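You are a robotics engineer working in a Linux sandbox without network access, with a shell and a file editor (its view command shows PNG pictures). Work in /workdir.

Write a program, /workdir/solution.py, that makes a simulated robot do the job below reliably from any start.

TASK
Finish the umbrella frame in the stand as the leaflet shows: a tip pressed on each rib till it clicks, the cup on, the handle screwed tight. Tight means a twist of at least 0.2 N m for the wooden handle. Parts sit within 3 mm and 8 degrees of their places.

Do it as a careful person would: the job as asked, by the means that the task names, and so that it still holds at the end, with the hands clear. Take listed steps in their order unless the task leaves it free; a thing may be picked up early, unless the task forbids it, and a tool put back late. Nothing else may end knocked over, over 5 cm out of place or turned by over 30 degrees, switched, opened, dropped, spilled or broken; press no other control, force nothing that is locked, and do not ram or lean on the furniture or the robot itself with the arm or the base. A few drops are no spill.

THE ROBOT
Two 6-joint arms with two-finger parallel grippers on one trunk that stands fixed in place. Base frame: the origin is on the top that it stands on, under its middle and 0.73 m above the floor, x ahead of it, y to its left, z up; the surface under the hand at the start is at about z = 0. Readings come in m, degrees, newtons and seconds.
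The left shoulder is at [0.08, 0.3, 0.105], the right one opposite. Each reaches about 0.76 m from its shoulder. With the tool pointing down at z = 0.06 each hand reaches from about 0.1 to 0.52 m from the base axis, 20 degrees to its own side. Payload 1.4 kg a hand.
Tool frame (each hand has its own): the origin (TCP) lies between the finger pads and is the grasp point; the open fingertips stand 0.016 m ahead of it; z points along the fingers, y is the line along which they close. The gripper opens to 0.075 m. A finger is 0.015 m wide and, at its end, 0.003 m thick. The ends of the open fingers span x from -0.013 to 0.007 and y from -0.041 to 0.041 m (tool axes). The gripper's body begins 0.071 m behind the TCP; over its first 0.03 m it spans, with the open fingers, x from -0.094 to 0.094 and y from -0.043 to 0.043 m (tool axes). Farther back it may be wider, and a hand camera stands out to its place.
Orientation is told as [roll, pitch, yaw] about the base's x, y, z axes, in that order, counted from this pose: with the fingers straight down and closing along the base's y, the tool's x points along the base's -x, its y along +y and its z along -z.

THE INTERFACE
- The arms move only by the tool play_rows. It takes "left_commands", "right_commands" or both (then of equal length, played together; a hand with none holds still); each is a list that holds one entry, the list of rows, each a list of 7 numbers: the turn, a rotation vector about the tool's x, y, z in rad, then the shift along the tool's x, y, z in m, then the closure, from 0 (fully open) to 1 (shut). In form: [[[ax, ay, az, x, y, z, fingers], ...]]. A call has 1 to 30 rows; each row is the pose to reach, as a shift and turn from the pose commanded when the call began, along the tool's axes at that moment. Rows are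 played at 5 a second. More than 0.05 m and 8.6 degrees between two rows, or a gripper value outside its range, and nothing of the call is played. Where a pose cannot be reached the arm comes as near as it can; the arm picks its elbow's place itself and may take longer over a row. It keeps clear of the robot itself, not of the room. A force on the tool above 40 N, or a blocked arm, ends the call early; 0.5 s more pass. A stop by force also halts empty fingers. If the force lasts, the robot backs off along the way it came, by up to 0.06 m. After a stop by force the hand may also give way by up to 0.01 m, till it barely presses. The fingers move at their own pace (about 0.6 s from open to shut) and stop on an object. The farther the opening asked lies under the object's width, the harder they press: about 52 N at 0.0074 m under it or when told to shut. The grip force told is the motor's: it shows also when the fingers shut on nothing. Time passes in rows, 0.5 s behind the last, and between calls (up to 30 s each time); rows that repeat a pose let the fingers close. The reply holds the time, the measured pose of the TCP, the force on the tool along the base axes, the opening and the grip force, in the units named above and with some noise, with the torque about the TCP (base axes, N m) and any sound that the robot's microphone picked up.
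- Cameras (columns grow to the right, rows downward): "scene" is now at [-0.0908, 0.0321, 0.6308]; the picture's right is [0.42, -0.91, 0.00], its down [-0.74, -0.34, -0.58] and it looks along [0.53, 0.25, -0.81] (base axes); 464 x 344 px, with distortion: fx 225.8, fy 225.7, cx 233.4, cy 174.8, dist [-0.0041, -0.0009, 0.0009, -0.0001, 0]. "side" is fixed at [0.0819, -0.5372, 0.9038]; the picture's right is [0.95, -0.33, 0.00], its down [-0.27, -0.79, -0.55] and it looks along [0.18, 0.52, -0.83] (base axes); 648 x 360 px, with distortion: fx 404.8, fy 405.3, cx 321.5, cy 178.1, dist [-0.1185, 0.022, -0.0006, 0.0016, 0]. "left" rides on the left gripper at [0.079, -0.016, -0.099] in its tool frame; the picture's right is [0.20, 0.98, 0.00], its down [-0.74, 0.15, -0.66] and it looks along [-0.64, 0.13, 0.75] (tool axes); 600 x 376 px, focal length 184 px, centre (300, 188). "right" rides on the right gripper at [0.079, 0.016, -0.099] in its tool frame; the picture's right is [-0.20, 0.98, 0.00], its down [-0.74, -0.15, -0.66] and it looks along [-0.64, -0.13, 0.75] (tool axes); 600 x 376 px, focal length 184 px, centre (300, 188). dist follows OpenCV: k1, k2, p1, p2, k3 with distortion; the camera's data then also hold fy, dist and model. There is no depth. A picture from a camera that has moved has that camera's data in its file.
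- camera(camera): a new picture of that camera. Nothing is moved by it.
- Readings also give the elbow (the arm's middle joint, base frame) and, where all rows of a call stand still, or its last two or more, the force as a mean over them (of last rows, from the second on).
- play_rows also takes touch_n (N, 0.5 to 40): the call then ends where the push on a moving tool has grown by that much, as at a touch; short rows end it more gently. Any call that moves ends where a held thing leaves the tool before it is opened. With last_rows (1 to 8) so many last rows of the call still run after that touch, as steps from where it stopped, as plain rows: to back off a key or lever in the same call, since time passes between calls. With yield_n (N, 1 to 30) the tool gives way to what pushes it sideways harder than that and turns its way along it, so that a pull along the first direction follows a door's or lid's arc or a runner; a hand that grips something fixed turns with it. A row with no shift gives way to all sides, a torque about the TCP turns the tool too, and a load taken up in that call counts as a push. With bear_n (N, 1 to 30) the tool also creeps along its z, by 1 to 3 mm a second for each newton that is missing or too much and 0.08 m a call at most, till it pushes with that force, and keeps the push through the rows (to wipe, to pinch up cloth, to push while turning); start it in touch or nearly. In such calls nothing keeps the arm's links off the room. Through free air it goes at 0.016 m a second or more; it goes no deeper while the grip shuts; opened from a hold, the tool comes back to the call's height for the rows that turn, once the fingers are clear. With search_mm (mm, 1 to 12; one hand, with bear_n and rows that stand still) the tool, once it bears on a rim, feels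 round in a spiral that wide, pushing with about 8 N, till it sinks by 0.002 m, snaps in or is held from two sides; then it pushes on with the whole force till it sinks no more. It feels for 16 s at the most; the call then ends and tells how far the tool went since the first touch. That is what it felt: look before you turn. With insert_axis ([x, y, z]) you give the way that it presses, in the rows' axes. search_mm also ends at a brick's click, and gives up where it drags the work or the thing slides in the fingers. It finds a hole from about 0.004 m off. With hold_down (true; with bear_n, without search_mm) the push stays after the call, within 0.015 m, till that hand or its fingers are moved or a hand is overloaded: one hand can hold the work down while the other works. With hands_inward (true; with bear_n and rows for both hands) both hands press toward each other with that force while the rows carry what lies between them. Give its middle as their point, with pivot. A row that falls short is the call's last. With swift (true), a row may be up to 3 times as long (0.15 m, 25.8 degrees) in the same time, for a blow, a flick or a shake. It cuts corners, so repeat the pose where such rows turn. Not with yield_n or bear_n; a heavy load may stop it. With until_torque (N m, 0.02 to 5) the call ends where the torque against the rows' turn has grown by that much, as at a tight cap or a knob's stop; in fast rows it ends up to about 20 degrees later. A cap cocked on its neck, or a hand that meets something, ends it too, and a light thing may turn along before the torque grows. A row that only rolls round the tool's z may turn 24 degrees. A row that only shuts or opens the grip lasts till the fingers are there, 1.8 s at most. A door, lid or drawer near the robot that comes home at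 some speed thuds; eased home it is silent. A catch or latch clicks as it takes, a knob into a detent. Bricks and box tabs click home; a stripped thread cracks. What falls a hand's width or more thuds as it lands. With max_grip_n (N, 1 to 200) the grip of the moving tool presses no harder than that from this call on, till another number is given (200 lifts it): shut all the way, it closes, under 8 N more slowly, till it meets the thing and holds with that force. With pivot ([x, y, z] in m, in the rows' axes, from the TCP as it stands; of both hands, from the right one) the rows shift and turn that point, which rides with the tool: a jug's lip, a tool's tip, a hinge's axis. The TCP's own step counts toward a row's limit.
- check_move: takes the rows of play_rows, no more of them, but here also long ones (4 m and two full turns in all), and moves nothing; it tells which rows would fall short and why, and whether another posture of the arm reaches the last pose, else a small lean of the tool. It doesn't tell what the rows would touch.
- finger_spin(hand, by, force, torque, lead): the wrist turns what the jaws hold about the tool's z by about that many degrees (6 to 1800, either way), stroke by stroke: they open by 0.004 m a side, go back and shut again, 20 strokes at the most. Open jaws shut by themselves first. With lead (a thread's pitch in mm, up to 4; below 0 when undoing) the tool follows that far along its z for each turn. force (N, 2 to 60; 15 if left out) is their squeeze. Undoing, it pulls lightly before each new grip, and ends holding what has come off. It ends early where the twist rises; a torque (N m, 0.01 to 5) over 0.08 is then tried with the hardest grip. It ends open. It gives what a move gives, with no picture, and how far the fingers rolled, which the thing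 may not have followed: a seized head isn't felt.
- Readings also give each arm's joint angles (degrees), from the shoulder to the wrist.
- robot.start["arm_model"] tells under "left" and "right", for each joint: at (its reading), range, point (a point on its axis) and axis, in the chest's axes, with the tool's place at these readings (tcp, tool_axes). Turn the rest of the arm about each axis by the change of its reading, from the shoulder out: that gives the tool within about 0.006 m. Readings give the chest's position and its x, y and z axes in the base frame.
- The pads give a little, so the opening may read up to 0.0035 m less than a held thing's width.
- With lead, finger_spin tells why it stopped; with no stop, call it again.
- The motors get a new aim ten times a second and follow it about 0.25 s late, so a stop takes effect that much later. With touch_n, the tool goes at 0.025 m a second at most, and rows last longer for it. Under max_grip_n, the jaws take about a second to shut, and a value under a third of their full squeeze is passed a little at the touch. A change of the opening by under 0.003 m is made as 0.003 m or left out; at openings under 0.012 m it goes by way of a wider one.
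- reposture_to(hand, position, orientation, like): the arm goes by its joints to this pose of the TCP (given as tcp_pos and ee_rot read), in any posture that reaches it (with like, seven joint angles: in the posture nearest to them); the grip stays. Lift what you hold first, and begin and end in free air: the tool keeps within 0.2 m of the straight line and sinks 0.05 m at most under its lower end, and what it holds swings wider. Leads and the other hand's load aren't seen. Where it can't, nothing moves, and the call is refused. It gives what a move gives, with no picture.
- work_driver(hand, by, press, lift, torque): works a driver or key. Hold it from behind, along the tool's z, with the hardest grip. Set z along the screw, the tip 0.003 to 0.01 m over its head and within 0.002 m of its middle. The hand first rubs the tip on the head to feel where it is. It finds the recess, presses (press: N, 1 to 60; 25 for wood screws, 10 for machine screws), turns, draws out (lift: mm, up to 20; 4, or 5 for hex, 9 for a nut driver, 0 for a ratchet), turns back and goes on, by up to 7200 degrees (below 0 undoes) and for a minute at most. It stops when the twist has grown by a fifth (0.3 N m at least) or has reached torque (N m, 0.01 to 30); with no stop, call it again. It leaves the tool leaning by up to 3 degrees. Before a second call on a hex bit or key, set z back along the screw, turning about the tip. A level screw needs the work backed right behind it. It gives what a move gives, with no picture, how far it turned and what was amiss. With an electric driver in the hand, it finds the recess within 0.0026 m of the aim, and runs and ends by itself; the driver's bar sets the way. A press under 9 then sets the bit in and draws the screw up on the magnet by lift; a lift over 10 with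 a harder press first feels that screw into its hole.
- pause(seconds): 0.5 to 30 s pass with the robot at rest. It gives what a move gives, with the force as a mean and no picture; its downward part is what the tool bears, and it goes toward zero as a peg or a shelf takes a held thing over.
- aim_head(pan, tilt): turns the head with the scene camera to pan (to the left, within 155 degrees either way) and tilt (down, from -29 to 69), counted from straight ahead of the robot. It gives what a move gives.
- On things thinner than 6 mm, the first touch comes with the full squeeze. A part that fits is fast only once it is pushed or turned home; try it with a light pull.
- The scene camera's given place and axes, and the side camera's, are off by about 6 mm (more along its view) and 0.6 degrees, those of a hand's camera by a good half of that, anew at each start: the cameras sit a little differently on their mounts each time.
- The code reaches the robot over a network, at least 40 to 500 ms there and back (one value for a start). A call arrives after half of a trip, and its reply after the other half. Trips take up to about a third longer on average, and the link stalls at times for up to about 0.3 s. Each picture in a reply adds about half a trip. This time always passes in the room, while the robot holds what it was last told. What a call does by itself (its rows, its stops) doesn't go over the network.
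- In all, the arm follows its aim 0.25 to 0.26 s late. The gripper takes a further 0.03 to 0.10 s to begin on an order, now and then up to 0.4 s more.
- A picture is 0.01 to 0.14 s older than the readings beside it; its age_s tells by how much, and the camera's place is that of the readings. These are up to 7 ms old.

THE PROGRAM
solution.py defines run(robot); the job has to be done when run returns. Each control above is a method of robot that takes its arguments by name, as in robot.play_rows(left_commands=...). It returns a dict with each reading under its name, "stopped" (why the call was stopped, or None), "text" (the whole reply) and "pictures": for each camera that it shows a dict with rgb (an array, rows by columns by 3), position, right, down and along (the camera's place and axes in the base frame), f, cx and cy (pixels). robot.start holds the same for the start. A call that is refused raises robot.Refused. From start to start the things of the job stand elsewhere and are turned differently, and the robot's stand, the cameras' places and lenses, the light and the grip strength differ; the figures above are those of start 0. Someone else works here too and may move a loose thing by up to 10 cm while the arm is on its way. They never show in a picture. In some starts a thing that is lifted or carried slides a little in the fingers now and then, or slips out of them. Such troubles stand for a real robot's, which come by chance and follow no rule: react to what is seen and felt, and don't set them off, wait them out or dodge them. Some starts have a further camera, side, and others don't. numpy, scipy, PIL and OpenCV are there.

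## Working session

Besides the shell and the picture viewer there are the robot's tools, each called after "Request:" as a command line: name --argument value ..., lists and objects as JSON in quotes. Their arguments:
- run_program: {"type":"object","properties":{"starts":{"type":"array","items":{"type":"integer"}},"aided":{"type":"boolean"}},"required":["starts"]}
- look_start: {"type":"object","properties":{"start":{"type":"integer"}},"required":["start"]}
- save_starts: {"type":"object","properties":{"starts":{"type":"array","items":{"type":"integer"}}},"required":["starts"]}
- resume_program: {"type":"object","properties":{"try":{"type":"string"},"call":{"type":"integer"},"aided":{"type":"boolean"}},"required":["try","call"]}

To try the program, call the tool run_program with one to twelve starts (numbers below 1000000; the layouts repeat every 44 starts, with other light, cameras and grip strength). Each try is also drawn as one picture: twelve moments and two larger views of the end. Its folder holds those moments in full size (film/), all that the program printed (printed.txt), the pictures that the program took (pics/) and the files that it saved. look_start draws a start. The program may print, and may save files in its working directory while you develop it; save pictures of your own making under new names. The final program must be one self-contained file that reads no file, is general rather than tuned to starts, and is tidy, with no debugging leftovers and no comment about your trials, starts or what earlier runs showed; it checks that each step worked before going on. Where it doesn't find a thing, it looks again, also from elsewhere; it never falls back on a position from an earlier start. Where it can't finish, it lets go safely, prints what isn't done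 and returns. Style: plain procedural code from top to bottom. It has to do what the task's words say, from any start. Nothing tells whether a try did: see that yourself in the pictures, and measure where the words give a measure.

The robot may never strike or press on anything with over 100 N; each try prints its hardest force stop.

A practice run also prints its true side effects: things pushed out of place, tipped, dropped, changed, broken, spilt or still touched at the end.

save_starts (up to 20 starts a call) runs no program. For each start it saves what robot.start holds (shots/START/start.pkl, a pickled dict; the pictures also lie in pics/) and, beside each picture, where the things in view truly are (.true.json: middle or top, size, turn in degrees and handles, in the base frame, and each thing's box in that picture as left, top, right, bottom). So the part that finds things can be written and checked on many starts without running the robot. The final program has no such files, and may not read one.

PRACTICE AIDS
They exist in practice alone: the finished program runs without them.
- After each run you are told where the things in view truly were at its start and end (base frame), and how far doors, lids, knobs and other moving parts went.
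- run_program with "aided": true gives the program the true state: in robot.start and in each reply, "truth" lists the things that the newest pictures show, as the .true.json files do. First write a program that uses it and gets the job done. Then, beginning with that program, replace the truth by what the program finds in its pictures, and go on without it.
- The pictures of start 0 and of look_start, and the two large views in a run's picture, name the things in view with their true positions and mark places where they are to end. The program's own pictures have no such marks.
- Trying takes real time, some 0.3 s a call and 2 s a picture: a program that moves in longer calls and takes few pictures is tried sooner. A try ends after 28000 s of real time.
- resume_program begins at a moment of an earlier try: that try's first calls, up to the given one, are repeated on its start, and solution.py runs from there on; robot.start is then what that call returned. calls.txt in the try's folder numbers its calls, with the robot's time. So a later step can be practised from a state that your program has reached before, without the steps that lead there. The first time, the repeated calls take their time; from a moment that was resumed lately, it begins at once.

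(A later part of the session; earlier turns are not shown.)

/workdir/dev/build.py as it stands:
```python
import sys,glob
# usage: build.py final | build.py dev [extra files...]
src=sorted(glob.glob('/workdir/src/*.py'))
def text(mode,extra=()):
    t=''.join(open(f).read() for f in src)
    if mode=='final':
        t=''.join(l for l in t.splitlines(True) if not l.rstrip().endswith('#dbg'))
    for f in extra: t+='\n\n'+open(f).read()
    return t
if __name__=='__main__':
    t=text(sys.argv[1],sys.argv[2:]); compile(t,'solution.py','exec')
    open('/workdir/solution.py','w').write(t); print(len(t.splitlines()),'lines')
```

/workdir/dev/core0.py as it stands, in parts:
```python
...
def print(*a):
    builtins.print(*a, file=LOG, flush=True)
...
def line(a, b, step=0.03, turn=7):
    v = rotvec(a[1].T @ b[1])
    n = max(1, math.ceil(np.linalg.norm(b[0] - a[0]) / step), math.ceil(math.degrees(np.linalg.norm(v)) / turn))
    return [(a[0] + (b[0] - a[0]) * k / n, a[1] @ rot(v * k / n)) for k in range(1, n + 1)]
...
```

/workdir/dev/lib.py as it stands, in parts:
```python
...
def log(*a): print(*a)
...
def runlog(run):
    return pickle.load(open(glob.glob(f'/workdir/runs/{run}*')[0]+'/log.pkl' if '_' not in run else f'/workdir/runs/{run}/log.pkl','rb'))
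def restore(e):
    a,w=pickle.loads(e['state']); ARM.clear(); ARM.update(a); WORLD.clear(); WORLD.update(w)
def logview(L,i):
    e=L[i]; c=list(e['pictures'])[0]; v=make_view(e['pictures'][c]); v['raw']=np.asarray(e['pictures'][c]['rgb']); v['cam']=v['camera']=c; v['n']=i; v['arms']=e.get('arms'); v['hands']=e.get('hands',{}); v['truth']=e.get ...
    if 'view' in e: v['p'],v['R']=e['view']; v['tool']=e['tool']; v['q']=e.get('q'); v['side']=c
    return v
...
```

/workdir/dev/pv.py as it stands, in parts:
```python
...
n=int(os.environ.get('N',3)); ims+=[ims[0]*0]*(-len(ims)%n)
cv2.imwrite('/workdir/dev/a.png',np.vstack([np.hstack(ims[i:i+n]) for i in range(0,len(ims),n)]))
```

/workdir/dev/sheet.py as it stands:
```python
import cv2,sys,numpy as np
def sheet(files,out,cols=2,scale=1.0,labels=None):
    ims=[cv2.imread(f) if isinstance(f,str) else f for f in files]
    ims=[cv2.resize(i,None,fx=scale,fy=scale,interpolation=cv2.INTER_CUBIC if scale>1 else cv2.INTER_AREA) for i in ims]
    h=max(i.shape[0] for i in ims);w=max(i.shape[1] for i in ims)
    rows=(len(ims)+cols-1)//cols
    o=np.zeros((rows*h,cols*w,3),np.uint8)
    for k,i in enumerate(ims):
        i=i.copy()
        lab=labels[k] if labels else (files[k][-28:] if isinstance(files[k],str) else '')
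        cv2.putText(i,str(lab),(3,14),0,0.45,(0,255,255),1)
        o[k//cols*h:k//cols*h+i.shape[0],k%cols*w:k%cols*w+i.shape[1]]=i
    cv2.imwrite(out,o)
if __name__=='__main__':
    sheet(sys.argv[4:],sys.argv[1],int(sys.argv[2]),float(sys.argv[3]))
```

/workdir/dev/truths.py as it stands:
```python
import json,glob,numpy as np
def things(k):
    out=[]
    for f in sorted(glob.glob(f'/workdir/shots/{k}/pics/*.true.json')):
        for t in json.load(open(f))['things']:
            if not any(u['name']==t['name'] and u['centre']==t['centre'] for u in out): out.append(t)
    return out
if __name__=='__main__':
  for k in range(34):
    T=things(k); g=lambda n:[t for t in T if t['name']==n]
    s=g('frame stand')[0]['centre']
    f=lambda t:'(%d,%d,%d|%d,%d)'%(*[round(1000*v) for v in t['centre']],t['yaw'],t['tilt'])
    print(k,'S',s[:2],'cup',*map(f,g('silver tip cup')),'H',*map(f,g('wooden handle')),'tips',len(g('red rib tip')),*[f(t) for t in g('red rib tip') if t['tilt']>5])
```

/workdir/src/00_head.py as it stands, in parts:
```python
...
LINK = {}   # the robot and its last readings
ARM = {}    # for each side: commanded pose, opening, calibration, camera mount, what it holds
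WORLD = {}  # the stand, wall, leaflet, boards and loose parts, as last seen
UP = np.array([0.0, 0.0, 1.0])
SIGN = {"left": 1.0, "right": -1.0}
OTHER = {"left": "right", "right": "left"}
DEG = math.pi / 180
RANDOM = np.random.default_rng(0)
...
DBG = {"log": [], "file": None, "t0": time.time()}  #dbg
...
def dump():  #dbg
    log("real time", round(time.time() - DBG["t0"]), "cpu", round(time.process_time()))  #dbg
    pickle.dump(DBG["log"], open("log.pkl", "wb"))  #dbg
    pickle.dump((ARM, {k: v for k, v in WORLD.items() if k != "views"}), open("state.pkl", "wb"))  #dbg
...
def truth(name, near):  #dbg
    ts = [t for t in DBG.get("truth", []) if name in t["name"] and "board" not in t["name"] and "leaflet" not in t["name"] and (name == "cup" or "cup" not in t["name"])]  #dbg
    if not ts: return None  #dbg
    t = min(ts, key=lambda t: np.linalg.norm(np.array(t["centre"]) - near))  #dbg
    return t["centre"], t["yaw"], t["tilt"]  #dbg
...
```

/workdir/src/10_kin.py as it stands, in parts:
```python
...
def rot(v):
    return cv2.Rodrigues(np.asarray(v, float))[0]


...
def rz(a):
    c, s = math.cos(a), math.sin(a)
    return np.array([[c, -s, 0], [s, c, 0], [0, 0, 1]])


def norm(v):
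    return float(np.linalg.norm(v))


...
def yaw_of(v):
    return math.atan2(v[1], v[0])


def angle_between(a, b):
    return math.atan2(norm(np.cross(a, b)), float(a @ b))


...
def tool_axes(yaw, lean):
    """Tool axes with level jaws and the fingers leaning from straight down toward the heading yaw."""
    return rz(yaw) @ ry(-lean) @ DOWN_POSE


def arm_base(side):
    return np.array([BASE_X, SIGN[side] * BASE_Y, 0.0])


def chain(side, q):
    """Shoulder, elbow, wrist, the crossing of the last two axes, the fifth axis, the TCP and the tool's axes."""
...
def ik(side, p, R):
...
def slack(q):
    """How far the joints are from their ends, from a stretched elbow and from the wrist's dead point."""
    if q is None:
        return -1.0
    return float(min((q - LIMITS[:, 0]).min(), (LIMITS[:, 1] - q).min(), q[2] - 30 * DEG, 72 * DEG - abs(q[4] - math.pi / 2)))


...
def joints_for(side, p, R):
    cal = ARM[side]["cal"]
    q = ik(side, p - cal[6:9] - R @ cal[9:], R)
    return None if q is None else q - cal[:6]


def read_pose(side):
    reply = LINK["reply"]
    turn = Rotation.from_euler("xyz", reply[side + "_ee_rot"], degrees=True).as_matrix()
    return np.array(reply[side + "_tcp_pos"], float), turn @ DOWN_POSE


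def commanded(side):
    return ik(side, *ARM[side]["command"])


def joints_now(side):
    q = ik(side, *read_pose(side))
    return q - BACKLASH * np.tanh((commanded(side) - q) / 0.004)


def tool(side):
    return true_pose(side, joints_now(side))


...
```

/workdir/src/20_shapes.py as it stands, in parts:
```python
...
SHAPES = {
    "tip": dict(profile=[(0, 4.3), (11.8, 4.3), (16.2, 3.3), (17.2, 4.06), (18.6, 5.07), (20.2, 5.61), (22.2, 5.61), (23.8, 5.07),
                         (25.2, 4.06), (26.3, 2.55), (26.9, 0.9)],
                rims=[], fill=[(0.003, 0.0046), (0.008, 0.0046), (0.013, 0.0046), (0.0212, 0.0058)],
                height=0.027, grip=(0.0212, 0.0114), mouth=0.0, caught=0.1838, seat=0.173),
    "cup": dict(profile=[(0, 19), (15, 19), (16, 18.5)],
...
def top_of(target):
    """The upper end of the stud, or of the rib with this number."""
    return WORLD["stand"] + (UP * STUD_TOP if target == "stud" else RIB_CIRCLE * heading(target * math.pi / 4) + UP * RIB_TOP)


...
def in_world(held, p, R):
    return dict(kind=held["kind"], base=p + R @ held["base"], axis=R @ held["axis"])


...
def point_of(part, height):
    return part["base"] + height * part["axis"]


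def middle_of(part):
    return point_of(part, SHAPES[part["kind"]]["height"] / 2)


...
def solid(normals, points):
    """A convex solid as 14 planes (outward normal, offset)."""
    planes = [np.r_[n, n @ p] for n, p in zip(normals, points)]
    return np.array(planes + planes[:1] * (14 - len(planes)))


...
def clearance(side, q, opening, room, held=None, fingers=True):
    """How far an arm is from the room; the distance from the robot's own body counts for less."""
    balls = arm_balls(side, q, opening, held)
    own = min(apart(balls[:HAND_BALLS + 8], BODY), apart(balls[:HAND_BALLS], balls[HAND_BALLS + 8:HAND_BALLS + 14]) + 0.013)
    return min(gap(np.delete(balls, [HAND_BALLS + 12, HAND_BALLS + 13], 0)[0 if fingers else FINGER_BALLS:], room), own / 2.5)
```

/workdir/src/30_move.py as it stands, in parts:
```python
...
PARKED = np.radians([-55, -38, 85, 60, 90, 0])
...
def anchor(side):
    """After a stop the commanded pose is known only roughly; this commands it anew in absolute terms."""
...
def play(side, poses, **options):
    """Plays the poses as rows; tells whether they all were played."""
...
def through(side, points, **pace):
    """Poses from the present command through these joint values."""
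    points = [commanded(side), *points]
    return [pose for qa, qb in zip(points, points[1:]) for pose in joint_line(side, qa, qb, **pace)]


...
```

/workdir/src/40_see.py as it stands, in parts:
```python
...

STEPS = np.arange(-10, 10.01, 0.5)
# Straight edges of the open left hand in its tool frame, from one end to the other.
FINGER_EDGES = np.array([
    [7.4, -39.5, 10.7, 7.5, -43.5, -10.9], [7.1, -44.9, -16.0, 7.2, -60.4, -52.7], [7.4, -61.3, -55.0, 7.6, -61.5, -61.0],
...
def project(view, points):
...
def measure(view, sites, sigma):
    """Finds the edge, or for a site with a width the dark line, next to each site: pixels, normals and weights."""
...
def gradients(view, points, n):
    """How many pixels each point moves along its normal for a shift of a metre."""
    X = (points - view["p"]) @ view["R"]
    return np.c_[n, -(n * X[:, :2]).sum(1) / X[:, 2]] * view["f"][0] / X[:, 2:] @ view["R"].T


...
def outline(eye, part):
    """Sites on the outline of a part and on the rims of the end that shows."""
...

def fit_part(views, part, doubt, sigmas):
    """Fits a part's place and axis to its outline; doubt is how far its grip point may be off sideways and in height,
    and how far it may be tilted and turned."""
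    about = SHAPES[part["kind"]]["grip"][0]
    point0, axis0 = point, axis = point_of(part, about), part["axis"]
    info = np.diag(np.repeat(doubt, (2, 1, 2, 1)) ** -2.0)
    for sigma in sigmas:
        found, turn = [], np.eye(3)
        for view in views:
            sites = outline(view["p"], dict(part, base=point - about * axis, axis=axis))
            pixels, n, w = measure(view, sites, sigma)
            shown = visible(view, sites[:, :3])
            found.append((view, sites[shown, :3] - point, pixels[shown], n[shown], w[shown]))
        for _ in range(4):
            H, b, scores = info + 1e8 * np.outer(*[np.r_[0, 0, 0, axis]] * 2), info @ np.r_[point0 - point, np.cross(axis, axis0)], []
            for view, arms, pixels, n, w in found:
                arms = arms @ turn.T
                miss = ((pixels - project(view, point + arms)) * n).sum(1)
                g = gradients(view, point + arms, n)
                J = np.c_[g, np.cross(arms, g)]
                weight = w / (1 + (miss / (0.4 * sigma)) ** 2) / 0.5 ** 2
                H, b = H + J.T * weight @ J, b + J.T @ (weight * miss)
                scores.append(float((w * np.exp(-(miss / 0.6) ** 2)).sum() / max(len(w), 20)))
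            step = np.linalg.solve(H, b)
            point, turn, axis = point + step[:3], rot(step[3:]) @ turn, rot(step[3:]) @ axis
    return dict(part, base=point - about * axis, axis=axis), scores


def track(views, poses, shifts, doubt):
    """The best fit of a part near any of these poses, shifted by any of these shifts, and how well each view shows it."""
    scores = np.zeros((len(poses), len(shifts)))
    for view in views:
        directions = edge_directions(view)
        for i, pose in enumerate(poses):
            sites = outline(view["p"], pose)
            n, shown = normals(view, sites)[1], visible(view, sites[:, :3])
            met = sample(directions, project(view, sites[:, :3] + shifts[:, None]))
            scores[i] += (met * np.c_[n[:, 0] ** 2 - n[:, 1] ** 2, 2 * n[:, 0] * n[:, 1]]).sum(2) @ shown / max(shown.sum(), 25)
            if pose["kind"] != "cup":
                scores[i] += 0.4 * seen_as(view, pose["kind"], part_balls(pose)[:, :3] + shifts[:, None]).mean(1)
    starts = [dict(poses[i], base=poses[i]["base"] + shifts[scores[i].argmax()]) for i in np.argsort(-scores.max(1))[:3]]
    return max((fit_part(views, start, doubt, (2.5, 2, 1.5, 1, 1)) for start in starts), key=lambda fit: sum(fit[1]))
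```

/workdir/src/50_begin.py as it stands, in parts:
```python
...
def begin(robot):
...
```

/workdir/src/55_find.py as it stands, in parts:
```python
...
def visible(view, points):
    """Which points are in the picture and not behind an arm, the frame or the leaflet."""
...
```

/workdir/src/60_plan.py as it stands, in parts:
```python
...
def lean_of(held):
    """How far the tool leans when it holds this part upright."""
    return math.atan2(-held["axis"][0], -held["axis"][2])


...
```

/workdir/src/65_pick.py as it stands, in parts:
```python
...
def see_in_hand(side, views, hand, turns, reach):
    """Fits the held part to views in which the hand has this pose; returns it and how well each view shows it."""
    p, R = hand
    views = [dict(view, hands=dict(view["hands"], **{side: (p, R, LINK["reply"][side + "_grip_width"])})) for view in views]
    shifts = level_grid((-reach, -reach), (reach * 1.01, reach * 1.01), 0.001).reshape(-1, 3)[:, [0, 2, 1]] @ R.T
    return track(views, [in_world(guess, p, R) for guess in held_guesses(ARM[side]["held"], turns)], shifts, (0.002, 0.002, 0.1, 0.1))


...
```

```bash
cd /workdir && cat runs/029_start3/log.txt | cut -c1-400
```

```text
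[2 145s] RAW {'bear_n': 20, 'search_mm': 3, 'insert_axis': [0.5780849920428979, -0.035248205133583975, 0.8152148833342184]} None 
 t: 145.3
left_tcp_pos: [0.3492, -0.09, 0.2019]
left_ee_rot: [2.4, -41.5, -50.7]
left_wrist_force: [-2.4, 3.8, 10.5]
left_mean force: [-2.13, 3.05, 9.9]
left_moment: [0.09, 0.03, -0.04]
left_grip_width: 0.0098
left_grasp_force: 59.1
left_joint angles: [54.9, 21.1, 0.0, 69.0, 48.6, 95.2, 3.2]
left_elbow: [0.1261, 0.206, 0.3511]
right_tcp_pos: [0.409, -0.1936, 0.2029]
right_ee_rot: [0.6, -45.3, 43.0]
right_wrist_force: [-0.5, 0.2, 0.7]
right_mean force: [0.05, 0.0, 0.96]
right_moment: [-0.03, 0.06, -0.07]
right_grip_width: 0.075
right_grasp_force: 0.0
right_joint angles: [9.1, -5.6, 0.0, 100.2, 45.8, 66.1, -25.5]
right_elbow: [0.0541, -0.301, 0.3681]
left joints allow a turn about the tool's z of: [120.0, -110.0]
the left tool went since the first touch: [-0.0005, 0.0005, -0.0035]
chest position: [0.0001, 0.0001, 0.105]
chest axes: [[1.0, 0.0, 0.0001], [0.0, 1.0, 0.0], [-0.0001, 0.0, 1.0]]
 
   base [-0.8 -4.  -8.4] [-3.5 -2.1 -1. ] 5
[4 145s] [-3.  -1.7 -1.3] 5 ([0.346, -0.088, 0.191], -137.0, 5)
[4 145s] real time 120 cpu 1
```

```bash
cd /workdir && W=190 dev/lg 028 3 'refine|  part |board' | awk '{n=substr($1,2)+0} n>=540 && n<=700' | sed -e 's/  */ /g' | cut -c1-150
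```

```text
[543 856s] locate left 0.33 [0.3 0.5 1.8] [ 0.2 -0.1 0.2]
[543 856s] sits left tip 0 [-0.1 -0.1 1.1] [0.34] | true [-0.1 -0.1 1.6] 1
[543 856s] === MOUNTED tip 0
[543 856s] PICK tip [435. 141. 5.] yaw 144 tilt 87 score 0.48 fit 0.00 err [-0.7 -0.4 0.2] 85 right merit 0.21 direct 0.21 skew 0 lean 82 open 17.6 
[551 871s] PICK tip [433. 144. 8.] yaw 147 tilt 66 score 0.65 fit 0.30 err [-2.1 2.6 3.3] 85 right merit 0.32 direct 0.32 skew 0 lean 73 open 20.5 her
[554 879s] settle [ 0.8 -1.4 -7.8] [ 0.7 0.9 0.8 -0.8 0.8 0.8]
[555 882s] settle [-0. -0.9 -8.5] [ 0.7 0.4 0.7 -0.7 0.8 1. ]
[556 885s] settle [-0.8 -0.8 -2.9] [ 0.7 0.8 0.3 -0.6 1. 0.7]
[557 887s] come down True [-0.4 0.2 3.3] [-0.3, -0.1, 2.6]
[559 888s] between tip [436. 142. 8.] yaw 145 tilt 66 score 0.65 fit 0.30 err [-0.4 -0.1 2.9] 85 [0.18] miss [-4.1 -0.9 0.2]
[562 893s] settle [-1. -1.9 -5.7] [ 0.7 0.6 -0. -0.6 0.9 0.8]
[563 896s] settle [-0.3 0.7 -0.8] [ 0.6 0.4 0.7 -0.9 0.9 0.8]
[564 898s] come down True [1. 2.4 3.5] [1.5, 1.3, 0.6]
[566 899s] between tip [439. 140. 7.] yaw 144 tilt 66 score 0.65 fit 0.30 err [ 1.3 -2.6 2.4] 85 [0.17] miss [-3.4 -3.1 0.8]
[569 904s] settle [ 0.7 -1. -1.1] [ 0.8 0.6 0.1 -0.5 1.1 1.1]
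[570 907s] settle [-0.4 0.7 1.5] [ 0.6 0.6 0.5 -0.8 0.6 0.7]
[571 909s] come down True [0.8 2.9 3.2] [-0.1, 0.4, 1.9]
[573 911s] between tip [435. 142. 7.] yaw 144 tilt 66 score 0.65 fit 0.30 err [-2.2 -1. 2.4] 85 [0.1] miss [ 3.2 -3.3 1.2]
[577 916s] PICK tip [433. 144. 8.] yaw 147 tilt 66 score 0.65 fit 0.30 err [-14.1 -8.4 3.3] 86 right merit 0.10 direct 0.10 skew 0 lean 73 open 20.5 
[580 918s] PICK tip [444. 159. 6.] yaw 127 tilt 86 score 0.80 fit 0.41 err [-3.6 6.6 0.6] 86 right merit 0.13 direct 0.10 skew 13 lean 97 open 18.3 he
[583 925s] settle [ 0. -1.1 -0.9] [ 0.7 -1.4 0.2 -0.7 1.1 0.6]
[584 928s] settle [ 0.6 -0.6 -0.2] [ 0.7 -1.6 0.5 -1. 1.1 1. ]
[585 930s] come down True [ 0.1 -0.2 5.3] [3.1, 4.1, 4.1]
[587 931s] between tip [449. 158. 5.] yaw 122 tilt 86 score 0.80 fit 0.41 err [-2.6 2.2 -0.4] 85 [0.36] miss [-4.9 2.1 -1.4]
[590 936s] settle [ 0.5 -1.1 4.8] [ 0.7 -1.5 1.4 -1.7 0.9 0.8]
[591 938s] settle [-1.2 2. 7.3] [ 0.5 -1.1 1.5 -1.7 0.9 0.7]
[592 941s] settle [-0.2 -1.5 -1.2] [ 0.7 0.4 -2.4 0.6 0.9 0.7]
[593 943s] come down True [ 9.5 8.6 12.3] [4.1, 4.6, 3.1]
[595 945s] between tip [454. 163. 4.] yaw 123 tilt 87 score 0.80 fit 0.41 err [-1.6 5. -1. ] 85 [0.35] miss [ 0.3 -5.3 -15.3]
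[598 949s] PICK tip [554. -93. 5.] yaw 144 tilt 87 score 0.42 fit 0.00 err [-4.9 3. 0.2] 85 right merit 0.38 direct 0.21 skew 0 lean -52 open 22.6 
[602 958s] PICK tip [444. 159. 6.] yaw 127 tilt 86 score 0.78 fit 0.41 err [-11.6 1.6 0.6] 85 right merit 0.06 direct 0.04 skew -13 lean 97 open 17.9 
[605 965s] PICK tip [453. 165. 6.] yaw 123 tilt 86 score 0.81 fit 0.41 err [-2.5 7.4 0.5] 85 left merit 0.12 direct 0.12 skew -13 lean 64 open 24.5 
[614 986s] PICK tip [453. 158. 4.] yaw 122 tilt 86 score 0.79 fit 0.31 err [-2.7 0.3 -1.1] 85 left merit 0.12 direct 0.12 skew -13 lean 64 open 21.5 h
[617 992s] settle [-0. -0.6 -0.1] [ 0.5 1.5 0.6 -0.6 0.8 0.7]
[618 994s] come down True [-0.3 -0.5 0.1] [0.0, 3.5, 6.7]
[620 996s] between tip [453. 158. 4.] yaw 124 tilt 86 score 0.79 fit 0.31 err [-2.3 0.6 -1.5] 85 [0.27] miss [ 0.5 0.7 -0.2]
[623 1000s] hover left 6 0.8 yaw 324 lean 65 [ 66. 33. 56. 30. 124. -2.]
[627 1010s] watch right [1.0, 0.94, 0.94] 39
[630 1013s] locate left 0.37 [ 0.7 -0.8 -2.6] [ 0.3 -0.1 -0.3]
[631 1013s] locate right 0.32 [ 0.7 -1.2 0.8] [ 0. 0. -0.1]
[631 1013s] held [ 2.7 -0.4 7.8] [-0.077 -0.1212 0.9896] [0.41 0.45] in tool [-3.8 -1.2 15.3] 64 | true [-0.3 -1. 1.1] 7
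[633 1018s] settle [ 0.2 -2.4 -2.5] [ 0.5 -2. 1.3 -1.2 1. 0.9]
[634 1020s] settle [ 0.1 -0.7 -3.6] [ 0.5 -2. 0.9 -1. 0.8 0.9]
[635 1023s] settle [-0.3 -1.1 -3.3] [ 0.5 -2.2 1. -1.2 1.1 0.9]
[636 1025s] settle [-0.3 -0.6 -2.6] [ 0.4 -2.3 1.1 -1.3 0.8 0.9]
[637 1025s] locate left 0.37 [-0. -0.1 -1.9] [ 0.2 -0.1 -0.4]
[638 1025s] locate right 0.33 [ 0.5 -0.8 0.7] [ 0.2 0. -0.3]
[638 1025s] held [-0.3 0.5 1. ] [-0.049 -0.0055 0.9988] [0.38 0.61] in tool [-2.9 -1. 14.3] 62 | true [ 0.1 -0.6 0.5] 2
[641 1030s] bear 4 [ -1. 0.9 182.4] [-0.3, 1.97, 0.47] 0.0096 | true [-0.9 0.3 -0.1] 6
[642 1030s] locate left 0.35 [ 0.1 -0.3 -0.7] [-0.1 -0.2 -0.3]
[643 1030s] locate right 0.3 [ 0.3 -1.3 0.7] [ 0.1 0. -0.3]
[643 1030s] held [ 0.1 0.3 -1.1] [-0.1097 0.0395 0.9932] [0.36 0.63] in tool [-4.2 -0.9 13.9] 58 | true [-0.4 -0.2 1.3] 6
[643 1030s] NOT CAUGHT
[646 1034s] locate left 0.42 [ 0.2 0.1 -2. ] [ 0.3 0.1 -0.3]
[647 1034s] locate right 0.31 [ 0.4 -1.3 0.7] [ 0.2 0.1 -0.4]
[647 1034s] held [-0.6 1.7 25.2] [-0.0856 0.0039 0.9963] [0.38 0.35] in tool [-3.1 -0.8 14.6] 60 | true [ 0.2 -0.2 1.7] 6
[649 1038s] settle [ 0.5 -0.1 0.4] [ 0.5 -2.3 1.3 -1.3 1. 1. ]
[650 1040s] settle [0.8 0.3 0.1] [ 0.6 -2.3 1.3 -1.4 1. 0.8]
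[651 1043s] settle [-0.3 0.5 -0.3] [ 0.6 -2.3 1.4 -1.6 1.1 0.8]
[652 1045s] settle [-1.5 -0.9 1.2] [ 0.3 -2.3 1.5 -1.6 0.9 0.9]
[653 1045s] locate left 0.42 [-0.1 -0.1 -1.7] [ 0.1 -0.1 -0.4]
[654 1045s] locate right 0.31 [ 0.4 -1.3 0.7] [ 0.2 0.1 -0.3]
[654 1045s] held [-1.3 -1.8 5.6] [-0.0245 0.0379 0.999 ] [0.39 0.68] in tool [-3.4 -0.9 14.2] 58 | true [-0.6 -0.3 1.1] 4
[655 1048s] settle [-0.9 3. 17.6] [ 0.5 -0.1 0.5 -0.5 1.2 0.9]
[656 1051s] settle [0. 1.7 2.4] [ 0.6 -1. 1.3 -1.6 1.2 0.7]
[657 1054s] settle [0. 0.7 0.6] [ 0.6 -0.9 0.8 -1.2 1.2 0.8]
[658 1056s] settle [ 0.5 -0.4 -3.2] [ 0.6 -0.9 0.1 -0.5 1.3 1.1]
[659 1056s] locate left 0.39 [-0.4 -1.1 -0.8] [ 0. -0.1 -0.3]
[660 1056s] locate right 0.3 [ 0.7 -1.4 0.9] [ 0.2 0. -0.4]
[660 1056s] held [ 0.5 -1.7 1.9] [0.007 0.0189 0.9998] [0.35 0.43] in tool [-4.7 -1.4 14.2] 58 | true [-0.4 -0.5 1.3] 3
[661 1060s] settle [-0. 0.7 3.5] [ 0.6 -0.7 0.7 -0.9 1.3 1. ]
[662 1062s] settle [-0.2 0.7 4. ] [ 0.6 -0.4 0.6 -0.9 1.1 1.1]
[663 1064s] settle [0.5 0.8 1.6] [ 0.7 -0.6 1. -1.2 1.1 1.1]
[664 1067s] settle [-0. -0.6 -2. ] [ 0.7 -0.9 0.9 -1.1 1.3 0.8]
[665 1067s] locate left 0.38 [-0.3 -0.7 -1.2] [ 0.1 -0.1 -0.3]
[666 1067s] locate right 0.3 [ 0.5 -1.7 0.9] [ 0.1 0. -0.4]
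[666 1067s] held [-0.3 0.1 1.3] [ 0.009 -0.0206 0.9997] [0.41 0.56] in tool [-4. -1.4 14.3] 58 | true [-0.2 -0.2 0.8] 2
[669 1072s] bear 4 [ -0.5 -0.8 183. ] [-0.94, 3.27, -0.31] 0.0096 | true [-0.8 -1. 0.5] 2
[670 1072s] locate left 0.39 [ 0.6 -0. -0.2] [-0.1 -0.2 -0.2]
[671 1072s] locate right 0.3 [ 0.6 -1.7 1. ] [ 0.1 0.1 -0.3]
[671 1072s] held [-0. -0.1 -0.9] [-0.0082 -0.0064 0.9999] [0.38 0.65] in tool [-4.9 -0.2 13.8] 58 | true [-0.1 -0.2 1.6] 2
[671 1072s] NOT CAUGHT
[674 1075s] locate left 0.42 [-0.7 -0.9 -1.7] [ 0.2 0.2 -0.4]
[675 1075s] locate right 0.3 [ 0.6 -1.6 0.9] [ 0.1 0.1 -0.4]
[675 1075s] held [-0.4 0.7 24.2] [ 0.0354 -0.0521 0.998 ] [0.4 0.25] in tool [-3.7 -1.7 14.7] 61 | true [ 0.1 -1. 0.7] 2
[676 1078s] settle [ 0.9 -2.8 -6.4] [ 0.4 -2.1 2.1 -1.8 0.6 1.1]
[677 1081s] settle [ 1.2 -2.5 -5.4] [ 0.5 -2.1 1.3 -0.8 0.7 1. ]
[678 1083s] settle [ 0.4 -1.7 -4. ] [ 0.6 -2.1 1.1 -0.5 1.2 1. ]
[679 1086s] settle [ 0.7 -0.3 -3.8] [ 0.7 -2.2 1. -0.7 1.4 1.2]
[680 1086s] locate left 0.38 [-0.3 -0.6 -1.4] [ 0.1 -0.2 -0.4]
[681 1086s] locate right 0.31 [ 0.4 -1.3 0.9] [ 0.2 0. -0.3]
[681 1086s] held [0.3 0.9 0.5] [-0.0041 -0.0323 0.9995] [0.37 0.58] in tool [-3.6 -1.4 14. ] 62 | true [-0.7 -0.5 1. ] 2
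[682 1089s] settle [-0.6 0.7 -3.2] [ 0.7 -2.2 1.2 -1.4 1.4 0.9]
[683 1091s] settle [-1.1 0.4 -1.1] [ 0.5 -2.3 1.4 -1.6 1. 0.8]
[684 1094s] settle [ 0.7 1.1 -1.5] [ 0.7 -2.3 1.4 -1.7 1.2 0.9]
[685 1096s] settle [-0.6 -0.6 0.5] [ 0.5 -2.4 1.6 -1.7 1. 0.9]
[686 1096s] locate left 0.39 [-0.3 -0.2 -1.4] [ 0.1 -0.1 -0.4]
[687 1096s] locate right 0.3 [ 0.5 -1.4 0.9] [ 0.2 0. -0.3]
[687 1096s] held [-0.1 -0.8 4.5] [-0.0154 0.0305 0.9994] [0.38 0.52] in tool [-3.5 -1. 13.9] 60 | true [-0.4 -0.4 0.9] 3
[690 1101s] bear 4 [ -0.7 0.5 183.1] [-1.24, 2.85, 0.31] 0.0096 | true [-1.1 -0.9 -0.4] 3
[691 1101s] locate left 0.37 [ 0.1 0.3 -0.3] [-0.1 -0.2 -0.2]
[692 1101s] locate right 0.29 [ 0.6 -1.4 1. ] [ 0.2 0. -0.3]
[692 1101s] held [-0. 0.1 -0.7] [-0.0329 0.0211 0.9992] [0.35 0.63] in tool [-4.6 -0.4 13.6] 60 | true [-0.5 -0.6 0.8] 3
[692 1101s] NOT CAUGHT
[695 1104s] locate left 0.42 [ 0.2 0.1 -0.9] [ 0.1 0.1 -0.4]
[696 1104s] locate right 0.29 [ 0.6 -1.1 1. ] [ 0.2 0. -0.3]
[696 1104s] held [-0.3 0.7 23.6] [ 0.0016 -0.0218 0.9998] [0.38 0.26] in tool [-4.5 -0.8 14.6] 62 | true [-0.2 -0.6 1.1] 3
[697 1108s] settle [-0.1 0.9 0. ] [ 0.6 -2.2 1.4 -1.7 1.2 1. ]
[698 1110s] settle [-1.3 -0.3 0.5] [ 0.4 -2.1 1.3 -1.6 0.9 0.9]
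[699 1113s] settle [ 0.1 -0. 0.1] [ 0.5 -2. 1. -1.3 1.1 0.9]
[700 1113s] locate left 0.37 [-0.2 -0.4 -1.2] [ 0.1 -0.2 -0.3]
```

```bash
cd /workdir && ls runs | tr '\n' ' '; du -sh runs; df -h /workdir | tail -1; cat > dev/z1.py <<'E'
exec(open('/workdir/dev/lib.py').read())
rows=[]
for d in sorted(glob.glob('/workdir/runs/02[0-8]_*')):
    if not os.path.exists(d+'/log.pkl'): continue
    L=runlog(os.path.basename(d)); prev=None
    for i,e in enumerate(L):
        if e['tag'] not in('move','start') or 'left_tcp_pos' not in e: continue
        restore(e); LINK['reply']=e
        try: cur={s:(ik(s,*read_pose(s)),commanded(s),ARM[s].get('adrift',False),ARM[s]['held']) for s in SIGN}
        except Exception as x: continue
        if prev and not e.get('stopped'):
            for s in SIGN:
                q,c,ad,held=cur[s]
                if q is None or c is None or ad or prev[s][0] is None: continue
                if np.abs(q-prev[s][0]).max()>0.5*DEG and abs(e[s+'_wrist_force'][2])<6:
                    rows.append((os.path.basename(d),s,i,q,c-q,q-prev[s][0],held['kind'] if held else None,e['t']))
        prev=cur
    del L
pickle.dump(rows,open('/workdir/dev/lags2.pkl','wb')); print(len(rows))
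E
python3 dev/z1.py
```

```text
003_start0 004_start0 005_start0 005_start4 005_start7 006_start0 007_start0 008_start0 009_start0 010_start0 011_start0 012_start0 013_start0 014_start0 015_start0 016_start0 017_start0 017_start2 018_start0 018_start2 019_start1 019_start12 019_start14 019_start17 019_start21 019_start22 019_start25 019_start28 019_start29 019_start32 019_start4 019_start9 020_start0 020_start1 020_start2 020_start3 021_start4 021_start6 022_start4 022_start6 023_start4 023_start6 024_start4 024_start6 025_start4 026_start4 027_start4 028_start3 028_start4 028_start5 028_start6 029_start3 1.8G	runs
/dev/vda        252G  3.5G   78G   5% /
1524
```

```bash
cd /workdir && cat > dev/z2.py <<'E'
exec(open('/workdir/dev/lib.py').read())
rows=pickle.load(open('/workdir/dev/lags2.pkl','rb'))
def levers(side,q):
    sh,el,wr,cr,fifth,tcp,R=chain(side,q); u=rz(-SIGN[side]*q[0])[:,0]
    g=(cr+tcp)/2
    return dict(arm=(wr-sh)@u, el=(el-sh)@u, fore=(wr-el)@u, hand=(g-wr)@u, g=(g-sh)@u, ge=(g-el)@u, j5=np.cross(g-cr,-UP)@fifth*-SIGN[side], j6=np.cross(g-cr,-UP)@R[:,2]*-SIGN[side])
W,H=420,330; ims=[]
cols={}
for j,key in enumerate(['g','arm','ge','hand','j5','j6']):
    im=np.full((H,W,3),255,np.uint8)
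    pts=[(levers(r[1],r[3])[key],math.degrees(r[4][j]),r[0].split('start')[1]+r[1]) for r in rows if abs(r[5][j])>0.8*DEG and r[5][j]*r[4][j]>0]
    x0,x1=min(p[0] for p in pts),max(p[0] for p in pts)
    for y in range(-3,4): cv2.line(im,(0,int(H/2-y*50)),(W,int(H/2-y*50)),(200,200,200),1)
    for x,y,k in pts:
        c=cols.setdefault(k,tuple(map(int,RANDOM.integers(0,220,3))))
        cv2.circle(im,(int(10+(x-x0)/(x1-x0)*(W-20)),int(H/2-y*50)),2,c,-1)
    cv2.putText(im,'j%d %s %.2f..%.2f'%(j+1,key,x0,x1),(5,15),0,0.5,(0,0,0)); ims.append(im)
cv2.imwrite('/workdir/dev/a.png',np.vstack([np.hstack(ims[:3]),np.hstack(ims[3:])]))
E
python3 dev/z2.py
```

```text
(no output)
```

View /workdir/dev/a.png

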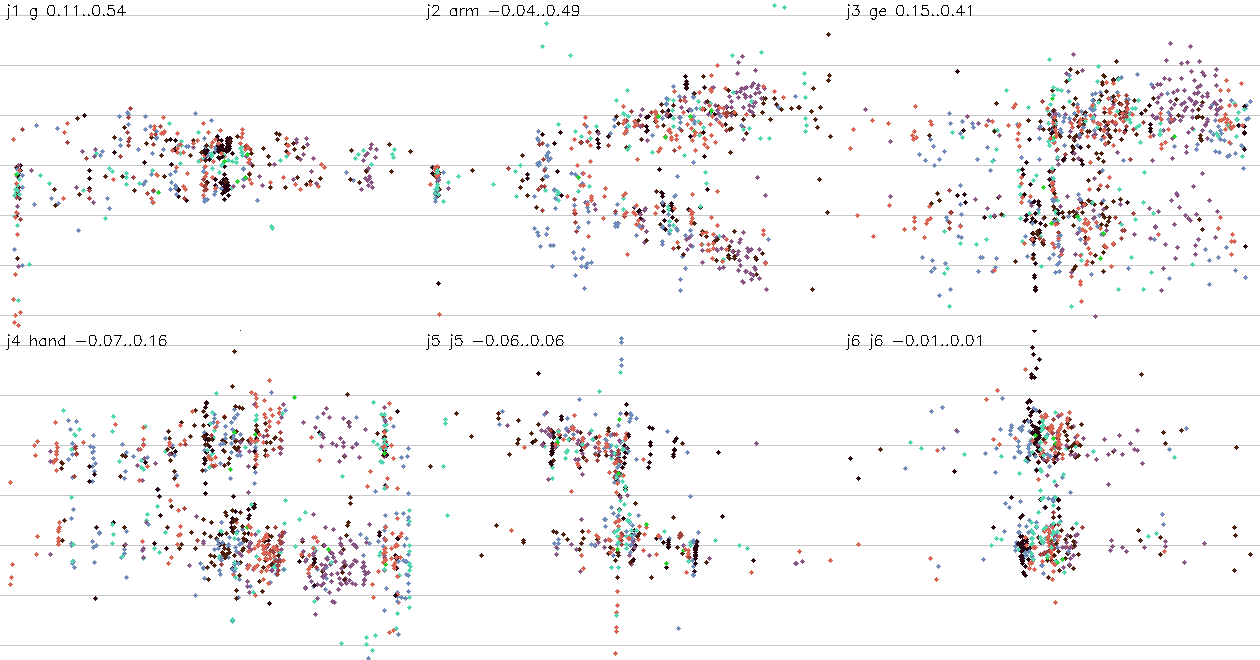

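```bash
cd /workdir && cat > dev/y2.py <<'E'
def lag2(side, q, ways):
    shoulder, _, wrist, cross, _, tcp, _ = chain(side, q)
    arm_out, hand_out = norm((wrist - shoulder)[:2]), norm(((cross + tcp) / 2 - wrist)[:2])
    return np.radians(ways * np.array([0.55, 0.2 + 4.1 * arm_out, 1.0, 0.8 + 3.5 * hand_out, 0.9, 0.85]) + [0, -1.1 * arm_out, 0, 0, 0, 0])
PROFILES = {"A": (0.7, (1, 0.6, 0.35, 0.2, 0.1, 0.04, 0)), "B": (1.2, (1, 0.75, 0.55, 0.4, 0.28, 0.18, 0.1, 0.05, 0.02, 0)), "C": (1.0, (1, 0.5, 0, 0)),
            "D": (0.9, tuple(np.linspace(1, 0, 14)))}
def run(robot):
  rows = []
  try:
    begin(robot); WORLD["stand"] = np.array([0.4, 0, 0])
    for side in SIGN:
        anchor(side)
        play(side, through(side, [ik(side, np.array([0.28, SIGN[side] * 0.3, 0.3]), tool_axes(0, 30 * DEG)), PARKED]))
    for side in SIGN:
      for n in range(8):
        while True:
            p = np.array([RANDOM.uniform(0.25, 0.42), RANDOM.uniform(-0.15, 0.15), 0.27])
            R = tool_axes(yaw_of(p - arm_base(side)) + RANDOM.uniform(-0.5, 0.5), RANDOM.choice([30, 40, 60, 82]) * DEG)
            goal = joints_for(side, p, R)
            if slack(goal) > 10 * DEG and clearance(side, goal, 0.075, (np.array([solid([UP], [0 * UP])]), np.array([[5, 5, 5, 0.1]]))) > 0.015: break
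        up = joints_for(side, p + UP * 0.03, R)
        play(side, through(side, [up, up]))
        step = goal - joints_for(side, p + UP * 0.005, R)
        ways = np.where(np.abs(step) > 1e-4, np.sign(step), 1.0)
        for name, (back, shares) in PROFILES.items():
            back = np.maximum(back * DEG, np.abs(step))
            for k in range(4):
                out = goal - ways * back + lag2(side, goal, -ways)
                aim = goal + lag2(side, goal, ways)
                play(side, through(side, [out, out] + [aim - s * ways * back for s in shares], step=0.03))
                rows.append((side, n, name, goal, ways, goal - joints_now(side), tool(side)[0] - p))
        log(side, n, ways)
      play(side, through(side, [joints_for(side, p + UP * 0.08, R), PARKED]))
  except Exception:
    import traceback; log(traceback.format_exc())
  finally:
    pickle.dump(rows, open("rows.pkl", "wb"))
E
python3 dev/build.py dev dev/y2.py
```

```text
2022 lines
```

Request:
run_program --starts '[3,5]' --aided true

```text
start 3: the program ran to its end; ended at 788 s after 279 calls; force stops 0; side effects: none; picture: runs/030_start3/film.png
truly, at the start (base frame, m): silver tip cup middle [0.272, -0.12, 0.008], turned -99.0 degrees; red rib tip middle [0.433, 0.142, 0.005], turned -36.0 degrees; red rib tip middle [0.233, 0.08, 0.005], turned -54.0 degrees; red rib tip middle [0.362, 0.1, 0.026], turned -90.0 degrees; red rib tip middle [0.362, 0.04, 0.026], turned -90.0 degrees; red rib tip middle [0.412, 0.1, 0.026], turned -90.0 degrees; red rib tip middle [0.412, 0.04, 0.026], turned -90.0 degrees; red rib tip middle [0.376, -0.211, 0.005], turned 130.0 degrees; red rib tip middle [0.556, -0.096, 0.005], turned 157.0 degrees; wooden handle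 middle [0.456, -0.288, 0.015], turned -50.0 degrees; handle board middle [0.372, -0.333, 0.012], turned -100.0 degrees; frame stand middle [0.387, -0.13, 0.105], turned -90.0 degrees; tipping leaflet middle [0.616, -0.39, 0.133], turned -86.0 degrees; tip board middle [0.387, 0.07, 0.01], turned -90.0 degrees
truly, at the end (base frame, m): silver tip cup middle [0.272, -0.12, 0.008], turned -99.0 degrees; red rib tip middle [0.433, 0.142, 0.005], turned -36.0 degrees; red rib tip middle [0.233, 0.08, 0.005], turned -54.0 degrees; red rib tip middle [0.362, 0.1, 0.026], turned -90.0 degrees; red rib tip middle [0.362, 0.04, 0.026], turned -90.0 degrees; red rib tip middle [0.412, 0.1, 0.026], turned -90.0 degrees; red rib tip middle [0.412, 0.04, 0.026], turned -90.0 degrees; red rib tip middle [0.376, -0.211, 0.005], turned 130.0 degrees; red rib tip middle [0.556, -0.096, 0.005], turned 157.0 degrees; wooden handle middle [0.456, -0.288, 0.015], turned -50.0 degrees

start 5: the program ran to its end; ended at 857 s after 279 calls; force stops 0; side effects: none; picture: runs/030_start5/film.png
truly, at the start (base frame, m): silver tip cup middle [0.191, -0.079, 0.008], turned -13.0 degrees; red rib tip middle [0.37, 0.351, 0.005], turned -122.0 degrees; red rib tip middle [0.246, 0.066, 0.005], turned -2.0 degrees; red rib tip middle [0.312, 0.3, 0.026], turned -90.0 degrees; red rib tip middle [0.312, 0.24, 0.026], turned -90.0 degrees; red rib tip middle [0.362, 0.3, 0.026], turned -90.0 degrees; red rib tip middle [0.362, 0.24, 0.026], turned -90.0 degrees; red rib tip middle [0.499, 0.213, 0.005], turned 129.0 degrees; wooden handle middle [0.281, -0.031, 0.015], turned 153.0 degrees; tip board middle [0.337, 0.27, 0.01], turned -90.0 degrees; tipping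 leaflet middle [0.559, -0.177, 0.133], turned -85.0 degrees; handle board middle [0.351, -0.133, 0.012], turned -91.0 degrees; frame stand middle [0.337, 0.07, 0.105], turned -90.0 degrees
truly, at the end (base frame, m): silver tip cup middle [0.191, -0.079, 0.008], turned -13.0 degrees; red rib tip middle [0.37, 0.351, 0.005], turned -122.0 degrees; red rib tip middle [0.246, 0.066, 0.005], turned -2.0 degrees; red rib tip middle [0.312, 0.3, 0.026], turned -90.0 degrees; red rib tip middle [0.312, 0.24, 0.026], turned -90.0 degrees; red rib tip middle [0.362, 0.3, 0.026], turned -90.0 degrees; red rib tip middle [0.362, 0.24, 0.026], turned -90.0 degrees; red rib tip middle [0.499, 0.213, 0.005], turned 129.0 degrees; wooden handle middle [0.281, -0.031, 0.015], turned 153.0 degrees
```

```bash
cd /workdir && cat > dev/z3.py <<'E'
exec(open('/workdir/dev/lib.py').read())
np.set_printoptions(precision=2,suppress=True,linewidth=200,floatmode='fixed',sign=' ')
for run in sys.argv[1:]:
    rows=pickle.load(open(f'/workdir/runs/{run}/rows.pkl','rb'))
    print(run)
    for name in sorted({r[2] for r in rows}):
        G={}
        for r in rows:
            if r[2]==name: G.setdefault((r[0],r[1]),[]).append(r)
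        sd=np.sqrt(np.mean([np.var([np.degrees(r[5]) for r in g],0,ddof=1) for g in G.values()],0))
        mean=np.array([np.mean([np.degrees(r[5])*r[4] for r in g],0) for g in G.values()])
        sp=np.sqrt(np.mean([np.var([r[6]*1000 for r in g],0,ddof=1) for g in G.values()],0))
        tot=np.sqrt(np.mean([(r[6]*1000)**2 for g in G.values() for r in g],0))
        print(name,'scatter',sd,'tcp',sp,'total',tot,'short',mean.mean(0),'sd',mean.std(0))
E
python3 dev/z3.py 030_start3 030_start5
```

```text
030_start3
A scatter [ 0.10  0.10  0.20  0.24  0.13  0.14] tcp [ 0.40  0.38  0.62] total [ 0.71  0.71  0.99] short [ 0.08  0.04  0.07  0.03  0.02  0.10] sd [ 0.05  0.10  0.16  0.23  0.18  0.08]
B scatter [ 0.11  0.17  0.30  0.23  0.16  0.14] tcp [ 0.34  0.43  0.69] total [ 0.69  0.75  0.95] short [ 0.09  0.03 -0.03 -0.08  0.07  0.11] sd [ 0.06  0.10  0.16  0.25  0.18  0.04]
C scatter [ 0.17  0.12  0.24  0.23  0.19  0.13] tcp [ 0.59  0.45  0.73] total [ 0.75  0.72  0.81] short [ 0.08 -0.02 -0.08 -0.05  0.07  0.04] sd [ 0.11  0.11  0.13  0.14  0.16  0.07]
D scatter [ 0.12  0.13  0.22  0.22  0.15  0.12] tcp [ 0.46  0.45  0.61] total [ 0.63  0.69  0.81] short [ 0.04  0.04 -0.01 -0.06 -0.02  0.07] sd [ 0.07  0.07  0.15  0.27  0.20  0.08]
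030_start5
A scatter [ 0.12  0.12  0.21  0.22  0.16  0.12] tcp [ 0.44  0.48  0.66] total [ 1.13  1.71  1.96] short [ 0.16  0.07  0.16  0.11 -0.11  0.03] sd [ 0.15  0.19  0.16  0.23  0.24  0.12]
B scatter [ 0.12  0.15  0.26  0.23  0.19  0.16] tcp [ 0.41  0.41  0.77] total [ 1.24  1.48  2.39] short [ 0.16  0.06  0.13  0.05 -0.09  0.03] sd [ 0.15  0.16  0.20  0.21  0.16  0.14]
C scatter [ 0.16  0.17  0.24  0.23  0.20  0.14] tcp [ 0.58  0.62  0.75] total [ 1.37  1.65  2.23] short [ 0.13  0.03  0.15  0.09 -0.11  0.02] sd [ 0.16  0.17  0.19  0.16  0.15  0.16]
D scatter [ 0.14  0.14  0.19  0.20  0.20  0.18] tcp [ 0.48  0.48  0.58] total [ 1.30  1.45  2.30] short [ 0.14  0.08  0.15  0.04 -0.13  0.03] sd [ 0.16  0.15  0.14  0.22  0.18  0.15]
```

```bash
cd /workdir && python3 - <<'E'
import re
p='src/40_see.py'; s=open(p).read()
a=s.index('def fit_part('); b=s.index('def track(')
s=s[:a]+'''def fit_part(views, part, doubt, sigmas):
    """Fits a part's place and axis to its outline; doubt is how far its grip point may be off sideways and in height,
    and how far it may be tilted and turned. In each view the outline may be swollen or shrunk by part of a pixel."""
    about = SHAPES[part["kind"]]["grip"][0]
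    point0, axis0 = point, axis = point_of(part, about), part["axis"]
    info, swell = np.diag(np.r_[np.repeat(doubt, (2, 1, 2, 1)), np.full(len(views), SWELL)] ** -2.0), np.zeros(len(views))
    for sigma in sigmas:
        found, turn, pose = [], np.eye(3), dict(part, base=point - about * axis, axis=axis)
        for view, slot in zip(views, np.eye(len(views))):
            sites = outline(view["p"], pose)
            sites = sites[visible(view, sites[:, :3])]
            pixels, n, w = measure(view, sites, sigma)
            outward = np.sign(((project(view, sites[:, :3]) - project(view, middle_of(pose))) * n).sum(1))
            found.append((view, sites[:, :3] - point, pixels, n, w, np.outer(outward, slot)))
        for _ in range(4):
            spin = np.r_[0, 0, 0, axis, 0 * swell]
            H, b, scores = info + 1e8 * np.outer(spin, spin), info @ np.r_[point0 - point, np.cross(axis, axis0), -swell], []
            for view, arms, pixels, n, w, outward in found:
                arms = arms @ turn.T
                miss = ((pixels - project(view, point + arms)) * n).sum(1) - outward @ swell
                g = gradients(view, point + arms, n)
                J = np.c_[g, np.cross(arms, g), outward]
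                weight = w / (1 + (miss / (0.4 * sigma)) ** 2) / 0.5 ** 2
                H, b = H + J.T * weight @ J, b + J.T @ (weight * miss)
                scores.append(float((w * np.exp(-(miss / 0.6) ** 2)).sum() / max(len(w), 20)))
            step = np.linalg.solve(H, b)
            point, turn, axis, swell = point + step[:3], rot(step[3:6]) @ turn, rot(step[3:6]) @ axis, swell + step[6:]
    DBG["swell"] = swell  #dbg
    return dict(part, base=point - about * axis, axis=axis), scores


'''+s[b:]
s=s.replace('STEPS = np.arange(-10, 10.01, 0.5)\n','STEPS = np.arange(-10, 10.01, 0.5)\nSWELL = 0.5\n')
open(p,'w').write(s)
E
cat > dev/z4.py <<'E'
# re-run the in-hand fits of logged runs
exec(open('/workdir/dev/lib.py').read())
import re as _re
np.set_printoptions(precision=2,suppress=True,linewidth=200,floatmode='fixed',sign=' ')
def log(*a): pass
cases=[]
for run in sys.argv[1:]:
    L=runlog(run); last=None
    for l in open(f'/workdir/runs/{run}/log.txt'):
        m=_re.match(r'\[(\d+) .*  held ',l)
        if not m: continue
        i=int(m.group(1)); restore(L[i])
        side=[s for s in SIGN if ARM[s]['held']][0]
        idx={L[j]['tag'].split()[1]:j for j in (i-2,i-1,i) if L[j]['tag'].startswith('picture')}
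        views=[logview(L,idx[side]),logview(L,idx[OTHER[side]])]
        k=max(j for j in range(i) if 'left_tcp_pos' in L[j])
        tr=[t for j in (i,i-1,k) for t in L[j].get('truth',[])]
        cases.append((run,i,side,views,L[i]['state'],{a:b for a,b in L[k].items() if a not in('pictures','state','truth')},tr,[t for e in L[:60] for t in e.get('truth',[]) if t['name']=='frame stand'][0]))
    del L
for c in cases:
    for v in c[3]: v.pop('rgb'); v['raw']=v['raw'].astype(np.uint8)
pickle.dump(cases,open('/workdir/dev/held.pkl','wb')); print(len(cases))
E
python3 dev/z4.py 028_start3 028_start4 028_start5 028_start6; ls -la dev/held.pkl
```

```text
147
-rw-r--r-- 1 agent agent 206132010 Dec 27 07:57 dev/held.pkl
```

```bash
cd /workdir && cat > dev/z5.py <<'E'
exec(open('/workdir/dev/lib.py').read())
np.set_printoptions(precision=2,suppress=True,linewidth=200,floatmode='fixed',sign=' ')
def log(*a): pass
cases=pickle.load(open('/workdir/dev/held.pkl','rb'))
out={}
for run,i,side,views,state,reply,tr,stand in cases:
    restore({'state':state}); LINK['reply']=reply; DBG['truth']=tr; DBG['stand0']=np.array(stand['centre'])*[1,1,0]
    views=[dict(v,rgb=cv2.GaussianBlur(v['raw'].astype(np.float32),(0,0),0.6)) for v in views]
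    guess=in_world(ARM[side]['held'],*views[0]['tool'])
    target=min(range(8),key=lambda k:norm((top_of(k)-guess['base'])[:2]))
    views=[dict(v,target=target) for v in views]
    t=truth('tip',middle_of(guess))
    for SWELL in (0.01,0.5):
        part,sc=see_in_hand(side,views,views[0]['tool'],np.radians([0,-6,6]),0.003)
        err=(middle_of(part)-WORLD['stand']-(t[0]-DBG['stand0']))*1000
        out.setdefault((lean_of(ARM[side]['held'])>50*DEG,SWELL),[]).append([*err,math.degrees(angle_between(part['axis'],UP))-t[2],*sc,*DBG['swell']])
for k,v in sorted(out.items()): print(k,len(v),'mean',np.mean(v,0),'sd',np.std(v,0))
E
python3 dev/z5.py
```

```text
(False, 0.01) 59 mean [-0.34  0.23  1.01  0.13  0.37  0.41 -0.00 -0.00] sd [ 0.78  0.43  0.50  2.81  0.10  0.11  0.00  0.00]
(False, 0.5) 59 mean [-0.32  0.30  0.92 -0.19  0.40  0.48 -0.07 -0.12] sd [ 1.26  0.76  0.68  2.34  0.10  0.11  0.23  0.29]
(True, 0.01) 88 mean [-0.07 -0.28  1.06 -0.61  0.38  0.53 -0.00 -0.00] sd [ 0.52  0.51  0.46  2.25  0.09  0.12  0.00  0.00]
(True, 0.5) 88 mean [-0.01 -0.14  0.92 -0.61  0.49  0.54 -0.40 -0.03] sd [ 0.47  0.48  0.47  1.70  0.11  0.11  0.24  0.20]
```

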